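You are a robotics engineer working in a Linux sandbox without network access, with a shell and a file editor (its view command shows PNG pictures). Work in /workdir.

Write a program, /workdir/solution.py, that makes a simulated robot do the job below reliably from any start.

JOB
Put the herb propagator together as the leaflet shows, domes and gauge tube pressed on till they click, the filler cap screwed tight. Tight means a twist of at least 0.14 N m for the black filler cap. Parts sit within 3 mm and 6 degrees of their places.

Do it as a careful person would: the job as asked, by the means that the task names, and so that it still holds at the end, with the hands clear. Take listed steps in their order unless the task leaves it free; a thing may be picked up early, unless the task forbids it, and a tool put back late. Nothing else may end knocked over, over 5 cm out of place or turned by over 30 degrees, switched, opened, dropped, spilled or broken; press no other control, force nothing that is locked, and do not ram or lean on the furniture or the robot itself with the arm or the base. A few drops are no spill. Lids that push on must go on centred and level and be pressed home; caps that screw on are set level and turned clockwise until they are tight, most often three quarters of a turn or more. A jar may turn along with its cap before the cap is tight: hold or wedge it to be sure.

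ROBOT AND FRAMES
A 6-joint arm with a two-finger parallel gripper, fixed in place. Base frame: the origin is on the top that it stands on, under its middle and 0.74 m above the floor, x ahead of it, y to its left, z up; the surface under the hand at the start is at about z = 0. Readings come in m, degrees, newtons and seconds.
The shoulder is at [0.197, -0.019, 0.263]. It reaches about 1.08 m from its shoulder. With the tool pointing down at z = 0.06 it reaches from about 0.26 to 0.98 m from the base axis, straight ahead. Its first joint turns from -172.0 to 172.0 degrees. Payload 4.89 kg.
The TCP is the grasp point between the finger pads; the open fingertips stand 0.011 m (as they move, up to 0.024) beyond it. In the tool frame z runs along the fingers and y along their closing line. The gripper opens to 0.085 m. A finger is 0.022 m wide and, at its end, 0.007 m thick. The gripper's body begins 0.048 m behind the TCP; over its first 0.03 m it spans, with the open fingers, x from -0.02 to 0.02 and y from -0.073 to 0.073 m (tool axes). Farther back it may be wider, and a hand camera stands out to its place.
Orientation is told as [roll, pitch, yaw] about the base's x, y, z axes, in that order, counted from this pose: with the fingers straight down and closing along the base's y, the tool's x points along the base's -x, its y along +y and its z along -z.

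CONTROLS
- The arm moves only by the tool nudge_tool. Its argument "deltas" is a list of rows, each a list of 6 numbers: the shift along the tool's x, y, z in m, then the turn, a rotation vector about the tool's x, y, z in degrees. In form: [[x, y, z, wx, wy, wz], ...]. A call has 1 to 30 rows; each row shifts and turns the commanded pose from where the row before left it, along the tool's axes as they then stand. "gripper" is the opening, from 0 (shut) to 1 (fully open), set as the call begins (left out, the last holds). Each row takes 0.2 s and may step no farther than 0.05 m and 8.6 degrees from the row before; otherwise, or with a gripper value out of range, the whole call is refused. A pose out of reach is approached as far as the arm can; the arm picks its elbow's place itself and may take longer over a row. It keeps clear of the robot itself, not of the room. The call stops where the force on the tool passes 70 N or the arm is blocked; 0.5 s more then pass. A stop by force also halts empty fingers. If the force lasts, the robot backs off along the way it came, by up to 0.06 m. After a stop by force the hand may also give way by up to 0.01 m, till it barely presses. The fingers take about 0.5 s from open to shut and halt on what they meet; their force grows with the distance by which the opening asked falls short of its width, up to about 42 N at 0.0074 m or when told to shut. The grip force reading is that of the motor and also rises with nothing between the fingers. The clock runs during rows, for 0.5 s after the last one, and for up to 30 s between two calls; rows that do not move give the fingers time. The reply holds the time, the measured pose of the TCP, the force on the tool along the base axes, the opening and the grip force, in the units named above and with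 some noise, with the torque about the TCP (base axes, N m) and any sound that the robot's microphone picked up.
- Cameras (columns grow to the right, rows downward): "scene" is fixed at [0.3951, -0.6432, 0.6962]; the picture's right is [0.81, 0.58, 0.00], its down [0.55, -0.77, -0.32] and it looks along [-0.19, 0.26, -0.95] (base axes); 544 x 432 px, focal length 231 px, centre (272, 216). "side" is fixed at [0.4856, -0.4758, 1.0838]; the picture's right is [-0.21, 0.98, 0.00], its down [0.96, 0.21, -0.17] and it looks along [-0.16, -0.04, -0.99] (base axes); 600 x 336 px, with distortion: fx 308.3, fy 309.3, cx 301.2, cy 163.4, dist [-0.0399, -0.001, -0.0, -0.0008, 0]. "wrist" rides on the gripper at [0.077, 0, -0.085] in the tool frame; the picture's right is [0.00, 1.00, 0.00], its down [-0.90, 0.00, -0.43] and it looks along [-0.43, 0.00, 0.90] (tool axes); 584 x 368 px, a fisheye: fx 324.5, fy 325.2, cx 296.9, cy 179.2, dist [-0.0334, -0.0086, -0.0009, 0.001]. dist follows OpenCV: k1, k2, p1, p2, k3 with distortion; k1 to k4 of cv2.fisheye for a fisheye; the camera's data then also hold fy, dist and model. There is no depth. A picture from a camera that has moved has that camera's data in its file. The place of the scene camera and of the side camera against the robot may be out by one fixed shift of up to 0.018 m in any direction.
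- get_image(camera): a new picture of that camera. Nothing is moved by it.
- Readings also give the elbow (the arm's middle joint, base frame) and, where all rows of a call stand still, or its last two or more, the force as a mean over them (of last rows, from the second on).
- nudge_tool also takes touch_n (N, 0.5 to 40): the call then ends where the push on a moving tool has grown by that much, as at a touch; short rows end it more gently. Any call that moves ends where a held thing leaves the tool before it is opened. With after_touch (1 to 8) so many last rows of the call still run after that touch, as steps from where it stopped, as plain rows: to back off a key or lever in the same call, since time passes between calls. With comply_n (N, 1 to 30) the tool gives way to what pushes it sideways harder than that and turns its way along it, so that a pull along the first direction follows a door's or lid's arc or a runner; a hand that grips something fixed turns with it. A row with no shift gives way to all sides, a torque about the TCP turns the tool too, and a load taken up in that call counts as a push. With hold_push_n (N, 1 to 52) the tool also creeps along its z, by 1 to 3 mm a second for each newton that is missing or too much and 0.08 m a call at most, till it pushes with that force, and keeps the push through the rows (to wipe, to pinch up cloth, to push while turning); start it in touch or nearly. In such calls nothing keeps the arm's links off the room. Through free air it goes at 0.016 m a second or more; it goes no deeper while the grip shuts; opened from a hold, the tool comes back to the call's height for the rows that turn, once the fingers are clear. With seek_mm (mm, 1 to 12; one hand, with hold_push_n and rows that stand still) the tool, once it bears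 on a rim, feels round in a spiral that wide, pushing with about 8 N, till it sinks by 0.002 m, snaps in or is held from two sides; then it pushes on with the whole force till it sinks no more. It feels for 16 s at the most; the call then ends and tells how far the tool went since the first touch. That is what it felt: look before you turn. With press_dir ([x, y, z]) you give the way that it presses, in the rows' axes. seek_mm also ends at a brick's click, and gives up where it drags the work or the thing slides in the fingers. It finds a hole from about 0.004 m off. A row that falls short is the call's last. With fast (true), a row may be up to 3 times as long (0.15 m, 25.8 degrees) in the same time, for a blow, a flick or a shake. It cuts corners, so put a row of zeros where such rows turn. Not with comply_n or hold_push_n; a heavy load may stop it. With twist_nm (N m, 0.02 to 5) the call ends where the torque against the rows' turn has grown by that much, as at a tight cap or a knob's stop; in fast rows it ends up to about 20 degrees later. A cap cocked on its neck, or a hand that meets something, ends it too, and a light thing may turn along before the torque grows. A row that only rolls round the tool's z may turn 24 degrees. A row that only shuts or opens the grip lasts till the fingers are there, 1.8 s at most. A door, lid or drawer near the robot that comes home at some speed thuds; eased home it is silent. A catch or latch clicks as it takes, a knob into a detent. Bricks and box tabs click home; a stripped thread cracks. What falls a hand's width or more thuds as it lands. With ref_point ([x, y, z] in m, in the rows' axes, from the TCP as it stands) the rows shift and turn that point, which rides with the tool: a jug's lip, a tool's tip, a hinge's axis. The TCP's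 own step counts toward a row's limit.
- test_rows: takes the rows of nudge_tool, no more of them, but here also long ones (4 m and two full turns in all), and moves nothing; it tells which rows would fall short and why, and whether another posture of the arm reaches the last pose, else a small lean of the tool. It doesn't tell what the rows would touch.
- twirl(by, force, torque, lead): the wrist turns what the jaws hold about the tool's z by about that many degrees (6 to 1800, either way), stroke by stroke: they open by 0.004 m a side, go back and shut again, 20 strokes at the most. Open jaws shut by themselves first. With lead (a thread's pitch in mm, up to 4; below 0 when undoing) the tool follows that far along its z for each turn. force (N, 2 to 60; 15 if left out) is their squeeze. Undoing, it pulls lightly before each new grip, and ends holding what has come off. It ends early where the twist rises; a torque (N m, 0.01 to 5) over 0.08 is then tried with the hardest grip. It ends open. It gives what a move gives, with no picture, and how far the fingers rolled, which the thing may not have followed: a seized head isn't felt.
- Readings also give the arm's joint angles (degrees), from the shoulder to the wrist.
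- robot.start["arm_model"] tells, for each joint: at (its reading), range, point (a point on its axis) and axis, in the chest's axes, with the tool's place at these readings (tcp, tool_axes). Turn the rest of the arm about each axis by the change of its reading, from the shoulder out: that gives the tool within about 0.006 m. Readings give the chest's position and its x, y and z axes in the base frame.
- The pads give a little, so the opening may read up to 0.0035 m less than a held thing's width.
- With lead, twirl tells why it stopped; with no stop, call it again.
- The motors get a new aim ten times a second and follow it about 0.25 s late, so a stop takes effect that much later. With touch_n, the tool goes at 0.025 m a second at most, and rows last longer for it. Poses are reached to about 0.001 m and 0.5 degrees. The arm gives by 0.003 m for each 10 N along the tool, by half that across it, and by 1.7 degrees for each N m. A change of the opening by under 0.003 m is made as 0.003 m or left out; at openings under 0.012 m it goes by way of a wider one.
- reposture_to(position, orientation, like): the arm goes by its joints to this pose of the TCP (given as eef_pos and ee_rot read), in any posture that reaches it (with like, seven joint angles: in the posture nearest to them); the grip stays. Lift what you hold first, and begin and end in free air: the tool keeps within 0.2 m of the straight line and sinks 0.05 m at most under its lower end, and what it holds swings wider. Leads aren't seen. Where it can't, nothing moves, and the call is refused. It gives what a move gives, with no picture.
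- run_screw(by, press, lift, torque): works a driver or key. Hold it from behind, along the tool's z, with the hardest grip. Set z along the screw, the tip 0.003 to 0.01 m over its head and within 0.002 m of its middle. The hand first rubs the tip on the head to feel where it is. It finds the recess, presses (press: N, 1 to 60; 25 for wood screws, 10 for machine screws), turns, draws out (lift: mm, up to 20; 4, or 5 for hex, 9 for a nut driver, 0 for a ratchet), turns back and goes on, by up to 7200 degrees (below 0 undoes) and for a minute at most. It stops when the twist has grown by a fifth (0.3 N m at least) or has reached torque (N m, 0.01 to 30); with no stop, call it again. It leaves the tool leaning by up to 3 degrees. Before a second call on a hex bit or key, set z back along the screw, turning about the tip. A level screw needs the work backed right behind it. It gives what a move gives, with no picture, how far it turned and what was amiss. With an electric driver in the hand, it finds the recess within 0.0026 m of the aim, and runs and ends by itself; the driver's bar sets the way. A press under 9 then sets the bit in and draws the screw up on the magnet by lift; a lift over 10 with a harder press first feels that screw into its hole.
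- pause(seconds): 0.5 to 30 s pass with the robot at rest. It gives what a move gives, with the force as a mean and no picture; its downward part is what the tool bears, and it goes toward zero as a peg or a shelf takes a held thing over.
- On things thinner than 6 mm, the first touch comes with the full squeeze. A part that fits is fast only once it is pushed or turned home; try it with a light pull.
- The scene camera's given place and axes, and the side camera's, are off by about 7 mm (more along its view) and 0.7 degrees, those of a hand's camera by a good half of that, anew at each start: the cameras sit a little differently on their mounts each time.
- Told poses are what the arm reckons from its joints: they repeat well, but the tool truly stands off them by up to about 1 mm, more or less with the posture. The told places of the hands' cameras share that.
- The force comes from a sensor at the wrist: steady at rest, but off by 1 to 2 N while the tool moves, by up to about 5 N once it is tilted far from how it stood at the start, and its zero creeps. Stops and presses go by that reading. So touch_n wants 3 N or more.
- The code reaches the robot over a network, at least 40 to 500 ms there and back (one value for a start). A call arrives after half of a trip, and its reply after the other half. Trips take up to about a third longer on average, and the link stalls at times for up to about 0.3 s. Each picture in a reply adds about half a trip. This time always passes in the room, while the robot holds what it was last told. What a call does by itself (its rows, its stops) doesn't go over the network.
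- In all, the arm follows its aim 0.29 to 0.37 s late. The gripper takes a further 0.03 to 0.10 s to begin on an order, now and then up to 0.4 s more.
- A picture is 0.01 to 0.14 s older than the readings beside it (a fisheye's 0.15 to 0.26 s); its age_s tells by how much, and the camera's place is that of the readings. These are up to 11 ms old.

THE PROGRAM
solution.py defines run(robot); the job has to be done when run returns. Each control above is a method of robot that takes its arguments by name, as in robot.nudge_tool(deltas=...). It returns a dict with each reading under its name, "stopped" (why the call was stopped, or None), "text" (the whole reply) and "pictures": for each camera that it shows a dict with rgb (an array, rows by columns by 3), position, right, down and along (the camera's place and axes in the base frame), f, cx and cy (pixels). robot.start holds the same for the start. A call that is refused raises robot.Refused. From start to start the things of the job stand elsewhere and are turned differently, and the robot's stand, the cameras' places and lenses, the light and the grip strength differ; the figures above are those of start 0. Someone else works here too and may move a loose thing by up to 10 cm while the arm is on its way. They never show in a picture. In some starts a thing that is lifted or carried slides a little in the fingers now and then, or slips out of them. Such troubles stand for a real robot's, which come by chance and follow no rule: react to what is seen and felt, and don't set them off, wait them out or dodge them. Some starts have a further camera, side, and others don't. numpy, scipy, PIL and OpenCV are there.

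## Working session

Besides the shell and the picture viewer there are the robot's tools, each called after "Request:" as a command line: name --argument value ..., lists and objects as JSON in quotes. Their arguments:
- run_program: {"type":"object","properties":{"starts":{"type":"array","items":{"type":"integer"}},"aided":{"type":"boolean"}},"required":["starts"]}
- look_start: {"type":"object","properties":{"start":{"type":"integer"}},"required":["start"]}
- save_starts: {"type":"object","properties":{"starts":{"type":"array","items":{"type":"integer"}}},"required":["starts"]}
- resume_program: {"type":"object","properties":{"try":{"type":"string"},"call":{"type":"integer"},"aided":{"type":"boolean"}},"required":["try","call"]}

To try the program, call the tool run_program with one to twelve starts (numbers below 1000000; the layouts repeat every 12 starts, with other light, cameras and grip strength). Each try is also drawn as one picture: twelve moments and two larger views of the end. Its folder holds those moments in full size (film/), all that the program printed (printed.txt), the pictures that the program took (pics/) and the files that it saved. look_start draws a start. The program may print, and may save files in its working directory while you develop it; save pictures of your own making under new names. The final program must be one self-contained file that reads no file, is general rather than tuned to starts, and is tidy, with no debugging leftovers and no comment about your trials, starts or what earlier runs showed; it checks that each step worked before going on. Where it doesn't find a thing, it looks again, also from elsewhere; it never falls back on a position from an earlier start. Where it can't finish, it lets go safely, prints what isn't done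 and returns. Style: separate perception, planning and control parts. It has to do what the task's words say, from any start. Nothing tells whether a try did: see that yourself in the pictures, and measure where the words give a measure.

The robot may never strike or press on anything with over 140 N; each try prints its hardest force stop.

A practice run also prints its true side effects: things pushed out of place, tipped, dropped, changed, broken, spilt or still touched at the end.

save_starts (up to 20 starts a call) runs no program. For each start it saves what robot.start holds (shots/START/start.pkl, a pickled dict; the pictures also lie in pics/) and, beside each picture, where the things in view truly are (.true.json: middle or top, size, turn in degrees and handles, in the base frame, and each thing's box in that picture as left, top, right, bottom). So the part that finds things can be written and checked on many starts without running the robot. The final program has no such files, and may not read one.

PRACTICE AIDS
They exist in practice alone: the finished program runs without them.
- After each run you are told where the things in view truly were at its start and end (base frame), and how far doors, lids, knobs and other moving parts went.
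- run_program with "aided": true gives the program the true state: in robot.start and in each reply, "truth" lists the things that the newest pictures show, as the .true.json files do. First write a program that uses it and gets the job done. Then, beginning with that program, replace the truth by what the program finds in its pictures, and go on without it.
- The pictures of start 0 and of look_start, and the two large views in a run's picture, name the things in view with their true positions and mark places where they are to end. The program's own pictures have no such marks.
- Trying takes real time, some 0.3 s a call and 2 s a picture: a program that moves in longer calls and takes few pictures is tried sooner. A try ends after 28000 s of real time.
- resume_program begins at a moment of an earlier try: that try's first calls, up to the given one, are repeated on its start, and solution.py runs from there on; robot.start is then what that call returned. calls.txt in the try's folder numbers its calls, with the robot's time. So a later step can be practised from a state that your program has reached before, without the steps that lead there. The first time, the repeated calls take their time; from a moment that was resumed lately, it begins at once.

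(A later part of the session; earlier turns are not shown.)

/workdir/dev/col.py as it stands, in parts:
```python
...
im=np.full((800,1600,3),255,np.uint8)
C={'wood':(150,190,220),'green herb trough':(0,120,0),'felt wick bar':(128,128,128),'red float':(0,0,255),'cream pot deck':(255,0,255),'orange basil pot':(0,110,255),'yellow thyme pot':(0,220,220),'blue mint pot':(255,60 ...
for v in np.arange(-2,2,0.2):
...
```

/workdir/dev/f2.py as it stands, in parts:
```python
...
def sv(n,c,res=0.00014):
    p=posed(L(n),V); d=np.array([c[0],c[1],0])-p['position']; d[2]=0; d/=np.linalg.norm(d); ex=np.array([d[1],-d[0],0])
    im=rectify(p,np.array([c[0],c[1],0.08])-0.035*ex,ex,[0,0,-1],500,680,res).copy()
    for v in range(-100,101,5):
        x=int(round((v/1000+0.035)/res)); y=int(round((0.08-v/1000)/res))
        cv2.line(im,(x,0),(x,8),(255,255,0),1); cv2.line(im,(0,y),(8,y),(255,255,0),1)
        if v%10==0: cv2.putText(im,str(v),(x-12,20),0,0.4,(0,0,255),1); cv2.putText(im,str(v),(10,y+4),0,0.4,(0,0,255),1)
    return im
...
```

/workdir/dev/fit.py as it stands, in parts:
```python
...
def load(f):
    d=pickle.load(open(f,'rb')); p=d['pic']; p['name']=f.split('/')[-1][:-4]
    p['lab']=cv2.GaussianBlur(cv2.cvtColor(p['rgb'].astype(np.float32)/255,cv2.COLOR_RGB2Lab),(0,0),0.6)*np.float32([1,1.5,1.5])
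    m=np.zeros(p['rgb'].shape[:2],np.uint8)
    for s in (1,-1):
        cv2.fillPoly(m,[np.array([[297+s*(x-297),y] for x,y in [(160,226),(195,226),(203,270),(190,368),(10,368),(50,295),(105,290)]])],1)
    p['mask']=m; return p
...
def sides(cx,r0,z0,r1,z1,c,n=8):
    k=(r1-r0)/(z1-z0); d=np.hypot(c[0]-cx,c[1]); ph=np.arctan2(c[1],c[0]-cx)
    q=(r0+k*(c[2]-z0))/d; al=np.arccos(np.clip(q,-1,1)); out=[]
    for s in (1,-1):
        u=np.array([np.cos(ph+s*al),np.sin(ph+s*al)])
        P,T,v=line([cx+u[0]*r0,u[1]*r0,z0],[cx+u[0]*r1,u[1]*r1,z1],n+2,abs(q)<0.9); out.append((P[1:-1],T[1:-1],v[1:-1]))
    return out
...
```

```bash
cd /workdir; mkdir -p src
cat > src/1_geometry.py <<'E'
"""Assembles the herb propagator in the order of its leaflet.

The wick bar and the float go into the trough, the deck goes over them, then follow the gauge tube, the
filler cap, the three pots and their domes. Every part is found with the hand camera, measured again in
the fingers, set in by touch and checked in a picture before the next one is fetched.

Lengths are in metres and angles in degrees; a pose is a 4 x 4 matrix in the base frame.
"""
from dataclasses import dataclass, field
from functools import cached_property, lru_cache
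from itertools import product

import cv2
import numpy as np
from scipy.spatial.transform import Rotation

MM = 0.001


class Trouble(Exception):
    """A step did not go as planned."""


# ======================================================================================================
# Geometry
# ======================================================================================================

def shift(x=0.0, y=0.0, z=0.0):
    pose = np.eye(4)
    pose[:3, 3] = x, y, z
    return pose


def turn(x=0.0, y=0.0, z=0.0):
    """The pose that turns by this rotation vector."""
    pose = np.eye(4)
    pose[:3, :3] = cv2.Rodrigues(np.radians([x, y, z]))[0]
    return pose


def inverse(pose):
    return np.linalg.inv(pose)


def carry(pose, points):
    return np.asarray(points) @ pose[:3, :3].T + pose[:3, 3]


def difference(start, end):
    """The shift and the rotation vector from one pose to another, in the axes of the first."""
    step = inverse(start) @ end
    return np.r_[step[:3, 3], Rotation.from_matrix(step[:3, :3]).as_rotvec(degrees=True)]


def displacement(step):
    return shift(*step[:3]) @ turn(*step[3:])


def separation(start, end):
    """The distance and the angle between two poses."""
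    step = difference(start, end)
    return np.linalg.norm(step[:3]), np.linalg.norm(step[3:])


def heading(vector):
    return np.degrees(np.arctan2(vector[1], vector[0]))


def lean(pose):
    """The angle between a pose's z axis and the vertical."""
    return np.degrees(np.arccos(np.clip(pose[2, 2], -1, 1)))


def unit(vectors):
    return vectors / np.maximum(np.linalg.norm(vectors, axis=-1, keepdims=True), 1e-12)


def segment(start, end, spacing):
    """Evenly spread points along a line, and its direction at each."""
    start, end = np.asarray(start, float), np.asarray(end, float)
    count = max(1, int(np.linalg.norm(end - start) / spacing))
    share = (np.arange(count)[:, None] + 0.5) / count
    return start + share * (end - start), np.tile(unit(end - start), (count, 1))


class Block:
    """A box between two corners, given in millimetres."""

    def __init__(self, low, high, frame=np.eye(4)):
        self.half = (np.array(high) - low) * MM / 2
        self.frame = frame @ shift(*(np.array(high) + low) * MM / 2)
        self.corners = carry(self.frame, np.array(list(product((-1, 1), repeat=3))) * self.half)
        ticks = [np.linspace(-h, h, 2 + int(h / 0.012)) for h in self.half]
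        self.surface = carry(self.frame, np.array(list(product(*ticks))))

    def distance(self, points):
        excess = np.abs((points - self.frame[:3, 3]) @ self.frame[:3, :3]) - self.half
        return np.linalg.norm(np.maximum(excess, 0), axis=-1) + np.minimum(excess.max(-1), 0)

    def outline(self, eye):
        """The edges of the top face, and those against the background unless the top faces the eye."""
        eye = carry(inverse(self.frame), eye)
        for along, first, second in ((0, 1, 2), (1, 0, 2), (2, 0, 1)):
            for one, two in product((-1, 1), repeat=2):
                seen = one * eye[first] > self.half[first], two * eye[second] > self.half[second]
                if eye[2] > self.half[2]:
                    wanted = second == 2 and two == 1
                else:
                    wanted = seen[0] != seen[1]
                if wanted:
                    middle, reach = np.zeros(3), np.zeros(3)
                    middle[[first, second]] = one * self.half[first], two * self.half[second]
                    reach[along] = 0.85 * self.half[along]
                    spacing = min(0.007, reach[along] / 5)
                    yield segment(*carry(self.frame, [middle - reach, middle + reach]), spacing)


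class Lathe:
    """A solid turned about a vertical axis at x, from a counter-clockwise section (r, z) in millimetres."""

    def __init__(self, section, x=0.0):
        self.section = np.array(section) * MM
        self.centre = np.array([x * MM, 0, 0])
        self.sides = np.roll(self.section, -1, 0) - self.section
        self.normals = unit(self.sides[:, ::-1] * (1, -1))
        self.corners = np.concatenate([self.circle(r, z, 16)[0] for r, z in self.section if r])
        self.surface = np.concatenate([self.circle(r, z, 8)[0] for r, z in self.section if r])

    def circle(self, radius, height, count):
        angles = np.arange(count) * 2 * np.pi / count
        outward = np.stack([np.cos(angles), np.sin(angles), np.zeros(count)], 1)
        return self.centre + outward * radius + (0, 0, height), outward

    def distance(self, points):
        flat = np.stack([np.hypot(points[..., 0] - self.centre[0], points[..., 1]), points[..., 2]], -1)
        offset = flat[..., None, :] - self.section
        share = np.clip((offset * self.sides).sum(-1) / (self.sides ** 2).sum(-1), 0, 1)
        gaps = np.linalg.norm(offset - share[..., None] * self.sides, axis=-1)
        on_axis = (self.section[:, 0] == 0) & (self.sides[:, 0] == 0)
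        spans = (offset[..., 1] >= 0) != (offset[..., 1] >= self.sides[:, 1])
        crossed = spans & ((offset * self.normals).sum(-1) * self.normals[:, 0] < 0)
        return gaps[..., ~on_axis].min(-1) * np.where(crossed.sum(-1) % 2, -1, 1)

    def outline(self, eye):
        """The arcs and lines along which the surface turns away from the eye."""
        for index, (radius, height) in enumerate(self.section):
            if radius:
                points, outward = self.circle(radius, height, int(np.clip(radius / 0.0006, 16, 44)))
                sight = unit(eye - points)
                flat = np.stack([(sight * outward).sum(1), sight[:, 2]], 1)
                before, after = flat @ self.normals[index - 1], flat @ self.normals[index]
                wanted = (before * after < 0) & (np.minimum(abs(before), abs(after)) > 0.03)
                yield points[wanted], np.cross((0, 0, 1), outward[wanted])
            (across, up), (out, rise) = self.normals[index], self.sides[index]
            sight = eye - self.centre
            if radius and across > 0.1 and abs(rise) > 4 * MM:
                cosine = (radius - up / across * (sight[2] - height)) / np.hypot(*sight[:2])
                for sign in (-1, 1) if abs(cosine) < 0.92 else ():
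                    angle = np.arctan2(sight[1], sight[0]) + sign * np.arccos(cosine)
                    way = np.array([np.cos(angle), np.sin(angle), 0])
                    foot = self.centre + radius * way + (0, 0, height)
                    yield segment(foot, foot + out * way + (0, 0, rise), 3.5 * MM)


def disc(radius, low, high, x=0.0):
    return Lathe([(0, low), (radius, low), (radius, high), (0, high)], x)


def ring(inner, outer, low, high, x=0.0):
    return Lathe([(inner, low), (outer, low), (outer, high), (inner, high)], x)
E
cat > src/2_models.py <<'E'


# ======================================================================================================
# Models of the kit and of the robot
# ======================================================================================================

WOOD, PALE, DARK, GREEN, BLUE, YELLOW, ORANGE, RED, HIDDEN = range(9)
TOOL_DOWN = turn(y=180)


@dataclass(eq=False)
class Shape:
    """What is known of one kind of thing, in its own frame: z up, the origin under its middle."""
    solids: list                                    # what the hand can meet and the eye cannot see through
    paint: list = ()                                # (convex solid, its colours), the key colour first
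    edges: list = ()                                # solids whose outline shows sharply
    bands: list = ()                                # (radius, height) of dark lines round the axis
    spin: int = 1                                   # in how many ways it looks alike about z; 0 if round
    rests: list = field(default_factory=list)       # other turns in which it can lie still

    @cached_property
    def corners(self):
        return np.concatenate([solid.corners for solid in self.solids])

    @cached_property
    def middle(self):
        return (self.corners.min(0) + self.corners.max(0)) / 2

    @cached_property
    def radius(self):
        return np.linalg.norm(self.corners - self.middle, axis=1).max()

    @cached_property
    def surface(self):
        return np.concatenate([solid.surface for solid in self.solids])

    @cached_property
    def likenesses(self):
        """The turns about z that leave it unchanged."""
        count = self.spin or 24
        return [turn(z=360 * index / count) for index in range(count)]

    def resting(self, attitude, x, y, floor=0.0):
        """Its pose when it lies in this attitude with its middle over (x, y)."""
        middle = carry(attitude, self.middle)
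        return shift(x - middle[0], y - middle[1], floor - carry(attitude, self.corners)[:, 2].min()) @ attitude


@dataclass(eq=False)
class Thing:
    name: str
    shape: Shape
    pose: np.ndarray = None

    @property
    def middle(self):
        return carry(self.pose, self.shape.middle)

    def distance(self, points, within=0.06):
        """The signed distance of points from it; only a lower bound where they are further than within."""
        gaps = np.linalg.norm(points - self.middle, axis=-1) - self.shape.radius
        near = gaps < within
        if near.any():
            local = carry(inverse(self.pose), points[near])
            gaps[near] = np.min([solid.distance(local) for solid in self.shape.solids], 0)
        return gaps


RING_PLACES = {ORANGE: -100.5, YELLOW: -28.5, BLUE: 43.5}
COLLAR_PLACE, NECK_PLACE = 106.5, -140.0


def trough_shape():
    body, neck = Block((-175, -52.5, 0), (175, 52.5, 56.6)), ring(10.8, 14, 56.6, 70.2, NECK_PLACE)
    walls = [Block((-175, -52.5, 0), (175, 52.5, 5)), Block((-175, -52.5, 0), (-110, 52.5, 56.6)),
             Block((166, -52.5, 0), (175, 52.5, 56.6)), Block((159, -52.5, 0), (175, 52.5, 50)),
             Block((-175, 43, 0), (175, 52.5, 56.6)), Block((-175, 36.5, 0), (175, 52.5, 50)),
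             Block((-175, -52.5, 0), (175, -43, 56.6)), Block((-175, -52.5, 0), (175, -36.5, 50))]
    return Shape(walls + [neck], [(body, (GREEN,)), (neck, ())], [body, neck])


def deck_shape():
    plate, collar = Block((-137, -42.5, 0), (137, 42.5, 5.6)), ring(6, 8.8, 5.6, 16, COLLAR_PLACE)
    rings = {colour: ring(24.1, 27.6, 5.6, 19, x) for colour, x in RING_PLACES.items()}
    paint = [(plate, (PALE,))] + [(solid, (colour,)) for colour, solid in rings.items()]
    paint += [(disc(23, 19, 19.1, x), ()) for x in RING_PLACES.values()]
    return Shape([plate, collar, *rings.values()], paint, [plate, *rings.values()])


def wick_shape():
    bar = Block((-95, -17, 0), (95, 17, 18.5))
    felt = Block((-94.5, -16.7, 18), (94.5, 16.7, 18.5))
    return Shape([bar], [(felt, (PALE,)), (bar, (DARK,))], [felt], spin=2)


def float_shape():
    body, stem = disc(14.8, 0, 15), disc(3, 15, 67.5)
    return Shape([body, stem], [(body, (RED,)), (stem, (RED, ORANGE))], [body, stem], spin=0, rests=[turn(y=103)])


def tube_shape():
    body = Lathe([(0, 0), (12.3, 0), (12.3, 45), (8.5, 50), (0, 50)])
    return Shape([body], [(body, (PALE, DARK))], [body], [(12.4, 22.5), (12.4, 42.5)], spin=0, rests=[turn(y=90)])


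def cap_shape():
    body = disc(17.8, 0, 16)
    return Shape([body], [(body, (DARK,))], [body], spin=0, rests=[turn(y=90)])


def pot_shape(colour):
    cone = Lathe([(0, 0), (17.5, 0), (23.7, 40.4), (0, 40.4)])
    band, soil = ring(25.4, 28, 40.4, 52.4), disc(25.4, 40.4, 45)
    paint = [(cone, (colour,)), (band, (colour,)), (disc(23, 52.4, 52.5), (DARK, PALE, GREEN))]
    return Shape([cone, band, soil, disc(13, 45, 66)], paint, [cone, band], spin=0, rests=[turn(y=75.4)])


def dome_shape():
    body = Lathe([(0, 0), (25, 0), (27.5, 5), (26, 32), (22, 44), (12, 50), (0, 51)])
    knob = disc(7, 51, 62)
    return Shape([body, knob], [(body, (PALE,)), (knob, (GREEN,))], [body, knob], spin=0, rests=[turn(y=93)])


def leaflet_shape():
    """The easel, with its origin under the middle of the sheet's foot and x toward the reader."""
    sheet = Block((-305, -210, -3), (0, 210, 0), turn(y=60))
    back = [Block((-195, -210, 0), (-75, 210, 130)), Block((-195, -210, 0), (-130, 210, 230))]
    return Shape([sheet] + back, [(sheet, (PALE, GREEN, DARK))], [sheet])


def stand_shape():
    plate, pedestal = Block((-128, -218, 68), (153, 133, 102)), disc(115, 0, 70)
    column = Lathe([(0, 100), (80, 100), (65, 160), (65, 340), (0, 340)], 60)
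    pole = Block((-112, -197, 100), (-52, -137, 1000))
    return Shape([plate, pedestal, column, pole])


TROUGH, DECK, WICK, FLOAT = trough_shape(), deck_shape(), wick_shape(), float_shape()
TUBE, CAP, DOME, LEAFLET = tube_shape(), cap_shape(), dome_shape(), leaflet_shape()
POTS = {colour: pot_shape(colour) for colour in RING_PLACES}
STAND = Thing("stand", stand_shape(), np.eye(4))

FULL_OPENING = 0.085
CAMERA_IN_TOOL = shift(0.077, 0, -0.085) @ turn(y=-25.5) @ turn(z=90)


def fingertip(opening):
    """How far the fingertips stand beyond the TCP."""
    return np.sqrt(0.0575 ** 2 - (opening / 2 - 0.0057) ** 2) - 0.033


@lru_cache(maxsize=None)
def hand_balls(opening):
    """Balls (x, y, z, radius) that fill the gripper, in the tool frame."""
    half, tip = opening / 2, fingertip(opening)
    swing = np.arcsin(0.037 / 0.0575) - np.arcsin((half - 0.0057) / 0.0575) - np.radians(11)
    knuckle, heel = (half + 0.0075, tip - 0.0445), (half + 0.0255, tip - 0.051)
    driver = (0.0306 + 0.032 * np.cos(swing), -0.0835 + 0.032 * np.sin(swing))
    links = [((half + 0.004, tip - 0.004), (half + 0.004, tip - 0.034), 0.007, 0.004),
             ((half + 0.001, tip - 0.001), (half + 0.007, tip - 0.001), 0.010, 0.001),
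             ((half + 0.008, tip - 0.014), (half + 0.010, tip - 0.036), 0.006, 0.005),
             (knuckle, heel, 0.007, 0.007), (heel, driver, 0.007, 0.008), (knuckle, (0.0132, -0.0775), 0.013, 0.007)]
    balls = []
    for start, end, breadth, radius in links:
        for y, z in np.linspace(start, end, 2 + int(np.hypot(*np.subtract(end, start)) / 0.009)):
            balls += [(x, side * y, z, radius) for x in (-breadth, 0, breadth) for side in (-1, 1)]
    return np.array(balls)


WRIST_BALLS = np.array([(0, 0, -0.103, 0.042), (0, 0, -0.14, 0.045), (0, 0, -0.185, 0.048),
                        (0.085, 0, -0.092, 0.024), (0.055, 0, -0.105, 0.015)]
                       + [(-0.04, y, z, 0.02) for y in (-0.01, 0.01) for z in (-0.072, -0.105)])
E
cat > src/3_perception.py <<'E'


# ======================================================================================================
# Perception
# ======================================================================================================

# Each material spans a line, from pale to deep, in the plane of log(R / G) and log(G / B).
HUES = {WOOD: ((0.135, 0.18), (0.27, 0.48)), PALE: ((-0.07, -0.08), (0.05, 0.07)),
        GREEN: ((-0.12, 0.09), (-0.65, 0.4)), BLUE: ((-0.22, -0.17), (-0.6, -0.35)),
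        YELLOW: ((0.16, 0.44), (0.28, 1.6)), ORANGE: ((0.36, 0.28), (0.7, 1.3)), RED: ((0.5, 0.12), (1.4, 0.7))}
WOOD_HUE = np.float32([0.18, 0.25])
PLAN_PIXEL, PLAN_REACH = 0.002, 0.8


def classify_colours(rgb):
    """Names the material at each pixel, with the wooden top as the reference for cast and brightness."""
    log = np.log(cv2.GaussianBlur(rgb.astype(np.float32), (0, 0), 0.7) + 8)
    hue, light = log[..., :2] - log[..., 1:], log.mean(2)
    woody = (hue[..., 0] > 0.08) & (hue[..., 0] < 0.32) & (hue[..., 1] > np.maximum(0.13, 0.9 * hue[..., 0]))
    woody &= light > 4.55
    wood, level = (np.median(hue[woody], 0), np.median(light[woody])) if woody.mean() > 0.02 else (WOOD_HUE, 5.0)
    white = (wood - WOOD_HUE) / 2
    for radius in (0.09, 0.05):
        near = (np.linalg.norm(hue - white, axis=2) < radius) & (light > level - 0.2)
        white = (hue[near].sum(0) + 200 * white) / (near.sum() + 200)
    hue = np.float32((hue - white) * np.clip(np.linalg.norm(WOOD_HUE) / np.linalg.norm(wood - white), 0.85, 1.2))
    gaps = []
    for pale, deep in np.float32(list(HUES.values())):
        share = np.clip((hue - pale) @ (deep - pale) / ((deep - pale) ** 2).sum(), 0, 1)
        gaps.append(((hue - pale - share[..., None] * (deep - pale)) ** 2).sum(2))
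    labels = np.uint8(list(HUES))[np.argmin(gaps, 0)]
    # Sheen bleaches the wood, so grey is told from it by the warmth of the wood nearby.
    warmth = hue @ unit(WOOD_HUE)
    plain = (labels == WOOD) | (labels == PALE)
    bare = np.float32(plain & (warmth > 0.1))
    nearby = (cv2.blur(warmth * bare, (61, 61)) + 0.003) / (cv2.blur(bare, (61, 61)) + 0.01)
    labels[plain] = np.where(warmth > np.minimum(0.55 * nearby, 0.155), WOOD, PALE)[plain]
    labels[(labels == PALE) & (light < level - 0.3)] = DARK
    labels[plain & (light < level - 0.9)] = DARK
    return labels


class View:
    """A picture and the camera that took it. The camera's axes are right, down and along."""

    def __init__(self, picture, mount=np.eye(4), opening=None):
        self.picture, self.mount, self.opening = picture, mount, opening
        self.height, self.width = picture["rgb"].shape[:2]
        self.told = shift(*picture["position"])
        axes = np.array([picture[name] for name in ("right", "down", "along")]).T
        self.told[:3, :3] = Rotation.from_matrix(axes).as_matrix()

    @property
    def camera(self):
        return self.told @ self.mount

    @property
    def eye(self):
        return self.camera[:3, 3]

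    def project(self, points):
        """The pixels of points; those behind the camera land far outside the picture."""
        x, y, z = np.moveaxis(carry(inverse(self.camera), points), -1, 0)
        lens, off_axis = self.picture.get("dist"), np.maximum(np.hypot(x, y), 1e-9)
        if self.picture.get("model") == "fisheye":
            angle = np.arctan2(off_axis, z)
            radius = angle * np.polyval([*lens[3::-1], 1], angle ** 2)
        else:
            radius = off_axis / np.maximum(z, 1e-6)
            if lens is not None:
                radius = radius * np.polyval([lens[4], lens[1], lens[0], 1], np.minimum(radius, 2) ** 2)
        scale = np.where(z > 0.1 * off_axis, radius, 10) / off_axis
        focal = self.picture["f"], self.picture.get("fy", self.picture["f"])
        return np.stack([x * scale, y * scale], -1) * focal + (self.picture["cx"], self.picture["cy"])

    @cached_property
    def blind(self):
        """The pixels that show the fingers or the picture's border."""
        mask = np.ones((self.height, self.width), np.uint8)
        mask[3:-3, 3:-3] = 0
        if self.opening is not None:
            balls = hand_balls(round(self.opening, 3))
            centres = carry(self.told @ inverse(CAMERA_IN_TOOL), balls[:, :3])
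            sizes = 1.3 * balls[:, 3] * self.picture["f"] / np.linalg.norm(centres - self.eye, axis=1) + 3
            for (column, row), size in zip(self.project(centres), sizes):
                cv2.circle(mask, (int(column), int(row)), int(size), 1, -1)
        return mask

    def shows(self, points):
        column, row = np.moveaxis(self.project(points).round().astype(int), -1, 0)
        return self.blind[row.clip(0, self.height - 1), column.clip(0, self.width - 1)] == 0

    @cached_property
    def tones(self):
        lab = cv2.cvtColor(self.picture["rgb"].astype(np.float32) / 255, cv2.COLOR_RGB2Lab)
        return cv2.GaussianBlur(lab, (0, 0), 0.7) * np.float32([1, 2, 2])

    @cached_property
    def plan(self):
        return Plan(self)


class Plan:
    """A picture's materials, cast onto the table top as seen from the camera."""

    def __init__(self, view):
        self.eye = view.eye.copy()
        reach = min(PLAN_REACH, 2.2 * self.eye[2])
        self.origin = self.eye[:2] - reach
        ticks = np.arange(0, 2 * reach, PLAN_PIXEL)
        x, y = np.meshgrid(self.origin[0] + ticks, self.origin[1] + ticks)
        pixels = view.project(np.stack([x, y, 0 * x], -1)).astype(np.float32)
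        labels = np.where(view.blind, HIDDEN, classify_colours(view.picture["rgb"])).astype(np.uint8)
        self.labels = cv2.remap(labels, pixels, None, cv2.INTER_NEAREST, borderValue=HIDDEN)

    def cast(self, points):
        """The plan's pixels behind points."""
        drop = self.eye[2] / np.maximum(self.eye[2] - points[..., 2:], 0.12 * self.eye[2])
        return (self.eye[:2] + (points[..., :2] - self.eye[:2]) * drop - self.origin) / PLAN_PIXEL

    def place(self, pixel, height):
        """The point at this height that is seen against a pixel of the plan."""
        ground = self.origin + np.asarray(pixel) * PLAN_PIXEL
        return ground + (self.eye[:2] - ground) * height / self.eye[2]

    def without(self, things):
        """The materials, with all that these things cover marked as hidden."""
        labels = self.labels.copy()
        for thing in things:
            for solid in [solid for solid, _ in thing.shape.paint] or thing.shape.solids:
                hull = cv2.convexHull(self.cast(carry(thing.pose, solid.corners)).round().astype(np.int32))
                cv2.fillConvexPoly(labels, hull, HIDDEN)
                cv2.polylines(labels, [hull], True, HIDDEN, 3)
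        return labels


def window(labels, low, size):
    """A part of a plan, hidden where it runs over the border."""
    move = np.float32([[1, 0, -low[0]], [0, 1, -low[1]]])
    return cv2.warpAffine(labels, move, tuple(map(int, size)), flags=cv2.INTER_NEAREST, borderValue=HIDDEN)


def match_colours(plan, labels, shape, pose, reach):
    """Slides the shape's coloured silhouette over the plan. Returns the best agreement (0 to 1) and pose."""
    stride = 1 + int(shape.radius / 0.07)
    pieces = [(carry(pose, solid.corners), colours) for solid, colours in shape.paint]
    pieces.sort(key=lambda piece: piece[0][:, 2].mean())
    hulls = [plan.cast(corners) / stride for corners, _ in pieces]
    low = np.floor(np.min([hull.min(0) for hull in hulls], 0)) - 5
    size = (np.max([hull.max(0) for hull in hulls], 0) - low + 6).astype(int)
    groups = list({colours for _, colours in pieces})
    drawing = np.zeros(size[::-1], np.uint8)
    for hull, (_, colours) in zip(hulls, pieces):
        points = cv2.convexHull(((hull - low) * 8).round().astype(np.int32))
        cv2.fillConvexPoly(drawing, points, 1 + groups.index(colours), shift=3)
    body = np.uint8(drawing > 0)
    surround = cv2.dilate(body, np.ones((9, 9))) - cv2.dilate(body, np.ones((3, 3)))
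    slack = int(reach / PLAN_PIXEL / stride) + 1
    seen = window(labels, (low - slack) * stride, (size + 2 * slack) * stride)[::stride, ::stride]
    visible = np.float32(seen != HIDDEN)

    def share(values, mask, doubt):
        """The mean of the values under the mask; hidden pixels count a little, at the doubtful value."""
        mask = np.float32(mask)
        known = cv2.matchTemplate(visible, mask, cv2.TM_CCORR)
        unknown = 0.35 * (mask.sum() - known)
        return (cv2.matchTemplate(np.float32(values), mask, cv2.TM_CCORR) + doubt * unknown) / (known + unknown)

    masks = [(colours, drawing == 1 + index) for index, colours in enumerate(groups) if colours]
    masks = [(colours, mask) for colours, mask in masks if mask.sum() > 3]
    inside = np.average([share(np.isin(seen, colours), mask, 0.0) for colours, mask in masks], 0,
                        [mask.sum() ** 0.25 for _, mask in masks])
    apart = np.where(seen == WOOD, 1.0, 0.5) * ~np.isin(seen, (*shape.paint[0][1], HIDDEN))
    scores = inside * share(apart, surround, 0.6)
    row, column = np.unravel_index(scores.argmax(), scores.shape)
    height = np.mean([corners[:, 2].mean() for corners, _ in pieces[:1]])
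    offset = (np.array([column, row]) - slack) * stride * PLAN_PIXEL * (1 - height / plan.eye[2])
    return float(scores[row, column]), shift(*offset) @ pose


def match_turned(plan, labels, shape, attitude, place, reach, floor=0.0):
    """The best match of a shape that lies near a place, over all its headings."""
    if shape.spin == 0 and lean(attitude) < 1:
        return match_colours(plan, labels, shape, shape.resting(attitude, *place, floor), reach)
    step = 10 if shape.radius > 0.07 else 15
    best = max((match_colours(plan, labels, shape, shape.resting(turn(z=angle) @ attitude, *place, floor), reach)
                for angle in range(0, 360 // max(shape.spin, 1), step)), key=lambda match: match[0])
    for angle in (step / 2, step / 4, step / 8):
        centre = shift(*carry(best[1], shape.middle))
        turned = [centre @ turn(z=sign * angle) @ inverse(centre) @ best[1] for sign in (-1, 0, 1)]
        best = max((match_colours(plan, labels, shape, pose, 0.15 * shape.radius) for pose in turned),
                   key=lambda match: match[0])
    return best


def colour_spots(plan, labels, shape, count):
    """Places where the shape's key colour stands out in a patch of about its size."""
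    solid, colours = shape.paint[0]
    spread = np.sqrt(np.prod(np.ptp(solid.corners, axis=0)[:2])) / PLAN_PIXEL / 2 / 2.5
    mask = cv2.resize(np.float32(labels == colours[0]), None, fx=0.5, fy=0.5, interpolation=cv2.INTER_AREA)
    strength = cv2.GaussianBlur(mask, (0, 0), spread) - cv2.GaussianBlur(mask, (0, 0), 2.2 * spread)
    peaks = np.argwhere((strength == cv2.dilate(strength, np.ones((int(3 * spread) | 1,) * 2))) & (strength > 0.05))
    peaks = peaks[np.argsort(-strength[tuple(peaks.T)])]
    height = solid.corners[:, 2].mean()
    return [plan.place(2 * peak[::-1] + 0.5, height) for peak in peaks[:count]]


def detect(views, shape, known, attitudes, near=None, reach=np.inf, floor=0.0):
    """Matches (agreement, pose) of a shape in the views, the best first and one for each place."""
    matches = []
    for view in views:
        labels = view.plan.without(known)
        spots = colour_spots(view.plan, labels, shape, 20)
        spots = [spot for spot in spots if near is None or np.linalg.norm(spot - near[:2]) < reach + shape.radius]
        for spot, attitude in product(spots[:3 if shape.radius > 0.12 else 8], attitudes):
            matches.append(match_turned(view.plan, labels, shape, attitude, spot, 0.75 * shape.radius, floor))
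    found = []
    for agreement, pose in sorted(matches, key=lambda match: -match[0]):
        middle = carry(pose, shape.middle)
        if all(np.linalg.norm(middle - carry(other, shape.middle)) > shape.radius for _, other in found):
            found.append((agreement, pose))
    return found


def in_sight(points, eye, things):
    """Which points no thing hides from the eye."""
    steps = np.r_[np.arange(1.5, 20, 1.5), np.arange(20, 100, 4), np.arange(100, 400, 12)] * MM
    lengths = np.linalg.norm(eye - points, axis=1)
    rays = points[:, None] + np.minimum(steps, lengths[:, None])[..., None] * unit(eye - points)[:, None]
    free = np.ones(len(points), bool)
    for thing in things:
        free[free] = thing.distance(rays[free], 0.0).min(1, initial=1.0) > -0.4 * MM
    return free


class Trace:
    """How strongly a picture shows an edge at each offset across points of a thing's predicted outline."""
    STEP = 0.5

    def __init__(self, view, thing, others, reach):
        eye = carry(inverse(thing.pose), view.eye)
        lines = [line for solid in thing.shape.edges for line in solid.outline(eye)]
        edge_count = sum(len(points) for points, _ in lines)
        for radius, height in thing.shape.bands:
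            points, outward = thing.shape.solids[0].circle(radius * MM, height * MM, 40)
            facing = (unit(eye - points) * outward).sum(1) > 0.25
            lines.append((points[facing], np.cross((0, 0, 1), outward[facing])))
        points = carry(thing.pose, np.concatenate([points for points, _ in lines]))
        ways = np.concatenate([ways for _, ways in lines]) @ thing.pose[:3, :3].T
        wanted = view.shows(points)
        wanted[wanted] = in_sight(points[wanted], view.eye, [thing] + [other for other in others if other is not thing])
        self.points, self.is_band = points[wanted], (np.arange(len(points)) >= edge_count)[wanted]
        pixels = view.project(self.points)
        along = unit(view.project(self.points + 1e-4 * ways[wanted]) - pixels)
        across = along[:, ::-1] * (-1, 1)
        self.gradient = np.stack([((view.project(self.points + step) - pixels) * across).sum(1) / 1e-5
                                  for step in 1e-5 * np.eye(3)], 1)
        self.offsets = np.arange(-reach, reach + self.STEP, self.STEP)
        self.strength = np.zeros((len(pixels), len(self.offsets)))
        if len(pixels):
            self.measure(view, pixels, along, across)

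    def measure(self, view, pixels, along, across):
        offsets = np.r_[self.offsets[0] - self.STEP * np.arange(4, 0, -1), self.offsets,
                        self.offsets[-1] + self.STEP * np.arange(1, 5)]
        grid = pixels[:, None] + offsets[:, None] * across[:, None]
        tones = np.mean([cv2.remap(view.tones, np.float32(grid + step * along[:, None]), None, cv2.INTER_CUBIC,
                                   borderMode=cv2.BORDER_REPLICATE) for step in (-2, -1, 0, 1, 2)], 0)
        steps = np.linalg.norm(tones[:, 6:-2] - tones[:, 2:-6], axis=2)
        dips = np.maximum(np.minimum(tones[:, 8:, 0], tones[:, :-8, 0]) - tones[:, 4:-4, 0], 0)
        self.strength = np.where(self.is_band[:, None], 2 * dips, steps)

    def jacobian(self, frame):
        """How many pixels each point moves across its edge as the thing shifts and turns in this frame."""
        torque = np.cross(self.points - frame[:3, 3], self.gradient) * np.radians(1)
        return np.hstack([self.gradient @ frame[:3, :3], torque @ frame[:3, :3]])


def solve_edges(traces, jacobian, spread, used):
    """The step that lays the outlines onto the pictures' edges, and the share of each trace that agrees.

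    spread is how far each unknown may be off, and used how far it has been moved already.
    """
    offsets, strength = traces[0].offsets, np.concatenate([trace.strength for trace in traces])
    votes = strength ** 2 / (strength ** 2 + 8.0 ** 2)
    rows, random = np.arange(len(strength)), np.random.default_rng(0)
    scaled, step = jacobian * spread, np.zeros(len(spread))
    used = used / np.maximum(spread, 1e-12)
    width = min(1.0, 0.6 * offsets[-1] / max(np.sqrt((scaled ** 2).sum(1).mean()), 1e-9))
    for narrowing in (1.0, 0.5, 0.25):
        trials = step + width * narrowing * np.vstack([0 * step, random.normal(size=(600, len(step)))])
        columns = ((trials @ scaled.T - offsets[0]) / Trace.STEP).round().astype(int)
        gains = votes[rows, columns.clip(0, len(offsets) - 1)] * ((columns >= 0) & (columns < len(offsets)))
        step = trials[(gains.sum(1) - 0.004 * len(rows) * ((trials + used) ** 2).sum(1)).argmax()]
    before, peak, after = strength[:, :-2], strength[:, 1:-1], strength[:, 2:]
    is_peak = (peak >= before) & (peak > after) & (peak > 3.0)
    places = offsets[1:-1] + Trace.STEP * 0.5 * (before - after) / np.minimum(before - 2 * peak + after, -1e-6)
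    for scale in (1.5, 1.0, 0.7, 0.5, 0.5):
        misses = places - (scaled @ step)[:, None]
        trust = is_peak * votes[:, 1:-1] / (1 + (misses / scale) ** 2) ** 2
        chosen = trust.argmax(1)
        miss, weight = misses[rows, chosen] * is_peak[rows, chosen], trust[rows, chosen] / 1.0 ** 2
        normal = scaled.T @ (scaled * weight[:, None]) + np.eye(len(step))
        step = step + np.linalg.solve(normal, scaled.T @ (weight * miss) - step - used)
    agrees = is_peak[rows, chosen] & (abs(miss) < 1.1)
    return step * spread, np.split(agrees, np.cumsum([len(trace.points) for trace in traces])[:-1])


@dataclass
class Group:
    """Things that move as one, and how far they may be off along and about the axes of a frame."""
    things: list
    frame: np.ndarray
    spread: tuple


def fit_edges(views, groups, others, mount_spread=(0,) * 6, reaches=(10, 4, 3)):
    """Moves the groups, and if asked the camera on its mount, onto the edges that the views show.

    Returns for each thing how many of its outline's points were in sight and what share met an edge.
    """
    spread = np.concatenate([group.spread for group in groups] + [mount_spread]).astype(float)
    used, support = np.zeros(len(spread)), {}
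    for reach in reaches:
        traces, blocks, owners = [], [], []
        for view, (index, group) in product(views, enumerate(groups)):
            for thing in group.things:
                trace = Trace(view, thing, others, reach)
                block = np.zeros((len(trace.points), len(spread)))
                block[:, 6 * index:6 * index + 6] = trace.jacobian(group.frame)
                block[:, -6:] = -trace.jacobian(view.camera)
                traces.append(trace)
                blocks.append(block)
                owners.append(thing)
        if sum(map(len, blocks)) < 8:
            return {thing: (0, 0.0) for thing in owners}
        step, agreements = solve_edges(traces, np.vstack(blocks), spread, used)
        used += step
        for index, group in enumerate(groups):
            move = group.frame @ displacement(step[6 * index:6 * index + 6]) @ inverse(group.frame)
            group.frame = move @ group.frame
            for thing in group.things:
                thing.pose = move @ thing.pose
        for view in views:
            view.mount = view.mount @ displacement(step[-6:])
        for thing in owners:
            hits = np.concatenate([hit for hit, owner in zip(agreements, owners) if owner is thing])
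            support[thing] = len(hits), hits.sum() / max(len(hits), 1)
    return support
E
cat > dev/build.sh <<'E'
#!/bin/bash
cd /workdir; cat src/[1-6]_*.py > solution.py
for x in "$@"; do cat dev/$x.py >> solution.py; done
python3 -m py_compile solution.py && rm -rf __pycache__
E
chmod +x dev/build.sh
cat > dev/lib.py <<'E'
import glob,pickle,json,os,time,sys
for _f in sorted(glob.glob('/workdir/src/[1-6]_*.py')): exec(compile(open(_f).read(),_f,'exec'))
np.set_printoptions(precision=4,suppress=True,linewidth=160)
PAL=np.array([[150,190,220],[255,255,255],[30,30,30],[0,150,0],[255,60,0],[0,255,255],[0,110,255],[0,0,220],[90,90,90]],np.uint8)
def loadpic(f):
    p=json.load(open(f[:-4]+'.json')); p['rgb']=cv2.imread(f)[:,:,::-1].copy(); return p
def overlay(view,things,others=None,sc=2,blind=False):
    im=cv2.resize(view.picture['rgb'][:,:,::-1],None,fx=sc,fy=sc,interpolation=cv2.INTER_CUBIC)
    if blind:
        c,_=cv2.findContours(cv2.resize(view.blind,None,fx=sc,fy=sc),cv2.RETR_LIST,cv2.CHAIN_APPROX_SIMPLE); cv2.drawContours(im,c,-1,(255,255,0),1)
    for t in things:
        tr=Trace(view,t,things if others is None else others,2)
        for u in view.project(tr.points): cv2.circle(im,tuple((((u+0.5)*sc-0.5)*16).astype(int).tolist()),14,(255,0,255),-1,cv2.LINE_AA,4)
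    return im
KINDS={'green herb trough':TROUGH,'cream pot deck':DECK,'felt wick bar':WICK,'red float':FLOAT,'clear gauge tube':TUBE,'black filler cap':CAP,'clear dome':DOME,'orange basil pot':POTS[ORANGE],'yellow thyme pot':POTS[YELLOW],'blue mint pot':POTS[BLUE]}
def truth(s):
    T={(t['name'],tuple(np.round(t['centre'],2))):t for k in range(s%12,40,12) for f in glob.glob(f'/workdir/shots/{k}/pics/*.true.json') for t in json.load(open(f))['things']}
    out=[]
    for t in T.values():
        if not any(o['name']==t['name'] and np.linalg.norm(np.subtract(o['centre'],t['centre']))<0.02 for o in out): out.append(t)
    return out
E
cat > dev/t.py <<'E'
exec(open('dev/lib.py').read())
V=pickle.load(open('dev/V7b.pkl','rb'))
mount=displacement([V['hx']*MM,V['hy']*MM,V['hz']*MM,V['ha'],V['hb'],V['hc']])
L=lambda n,m=mount: View(pickle.load(open(f'runs/004_start7/{n}.pkl','rb'))['pic'],m,0.085)
tr=Thing('t',TROUGH,shift(.259,-.523)@turn(z=91)); dk=Thing('d',DECK,shift(.14,-.52)@turn(z=90))
vs=[L(n,np.eye(4)) for n in 'mid0 mid1 mid2 mid3'.split()]
t=time.time()
sp=(.004,.004,0,0,0,1)
print(fit_edges(vs,[Group([tr],tr.pose,sp),Group([dk],dk.pose,sp)],[tr,dk],(.003,.003,.003,.4,.4,.4),(14,8,4,3)).values(),time.time()-t)
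print(difference(np.eye(4),vs[0].mount),difference(np.eye(4),mount),difference(np.eye(4),tr.pose),difference(np.eye(4),dk.pose))
ims=[]
for n,sh,att in [('pot1',POTS[ORANGE],np.eye(4)),('dome1',DOME,np.eye(4)),('float1',FLOAT,np.eye(4)),('tube1',TUBE,turn(y=90)),('cap1',CAP,np.eye(4)),('wick1',WICK,np.eye(4)),('ring1',DECK,np.eye(4)),('mid0',TROUGH,np.eye(4))]:
    v=L(n); t=time.time(); known=[STAND]+[k for k in (tr,dk) if k.shape is not sh]
    f=detect([v],sh,known,[att]); t1=time.time()-t
    th=Thing(n,sh,f[0][1]); m0=th.middle
    s=fit_edges([v],[Group([th],shift(*th.middle),(.002,.002,0,0,0,0 if sh.spin==0 and lean(att)<1 else 3))],known)
    print(n,[round(a,2) for a,_ in f[:4]],m0,th.middle,heading(th.pose[:3,0 if lean(att)<1 else 2]).round(1),s[th],round(t1,2),round(time.time()-t-t1,2))
    im=overlay(v,[th],known,blind=True)
    ims.append(im[118:618,344:844] if sh.radius<0.07 else cv2.resize(im,(1000,630))[60:560])
cv2.imwrite('dev/a.png',np.vstack([np.hstack(ims[:4]),np.hstack(ims[5:7])]))
E
python3 dev/t.py
```

```text
dict_values([(523, np.float64(0.982791586998088)), (1158, np.float64(0.9162348877374784))]) 0.8929548263549805
[-0.0019  0.0005  0.0015 -0.1913 -0.2114 -0.0573] [-0.0023  0.0001  0.0014 -0.2861 -0.1492  0.0334] [ 0.2598 -0.5214  0.      0.      0.     91.2583] [ 0.1407 -0.5185  0.      0.      0.     90.098 ]
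pot1 [0.35, 0.09, 0.04, 0.04] [ 0.3714 -0.5827  0.033 ] [ 0.3682 -0.5836  0.033 ] 0.0 (72, np.float64(0.9166666666666666)) 0.12 0.03
dome1 [0.93, 0.2] [ 0.4347 -0.3907  0.031 ] [ 0.4368 -0.3913  0.031 ] 0.0 (78, np.float64(0.782051282051282)) 0.09 0.02
float1 [0.88] [ 0.2019 -0.294   0.0338] [ 0.2006 -0.294   0.0338] 0.0 (73, np.float64(0.9041095890410958)) 0.09 0.03
tube1 [0.89, 0.66, 0.61] [ 0.5237 -0.4073  0.0123] [ 0.5219 -0.4105  0.0123] -116.4 (74, np.float64(0.581081081081081)) 0.29 0.02
cap1 [0.89, 0.47, 0.13, 0.11] [ 0.0785 -0.2171  0.008 ] [ 0.0783 -0.2171  0.008 ] 0.0 (35, np.float64(1.0)) 0.11 0.02
wick1 [0.75, 0.35, 0.28, 0.06] [ 0.052  -0.8451  0.0092] [ 0.0546 -0.8459  0.0092] 118.7 (64, np.float64(1.0)) 0.44 0.01
ring1 [0.58, 0.19, 0.14] [ 0.1428 -0.5217  0.0095] [ 0.1407 -0.5182  0.0095] 90.0 (321, np.float64(1.0)) 0.72 0.12
mid0 [0.69] [ 0.2513 -0.5218  0.0351] [ 0.2537 -0.5218  0.0351] 93.8 (137, np.float64(0.5474452554744526)) 0.25 0.04
```

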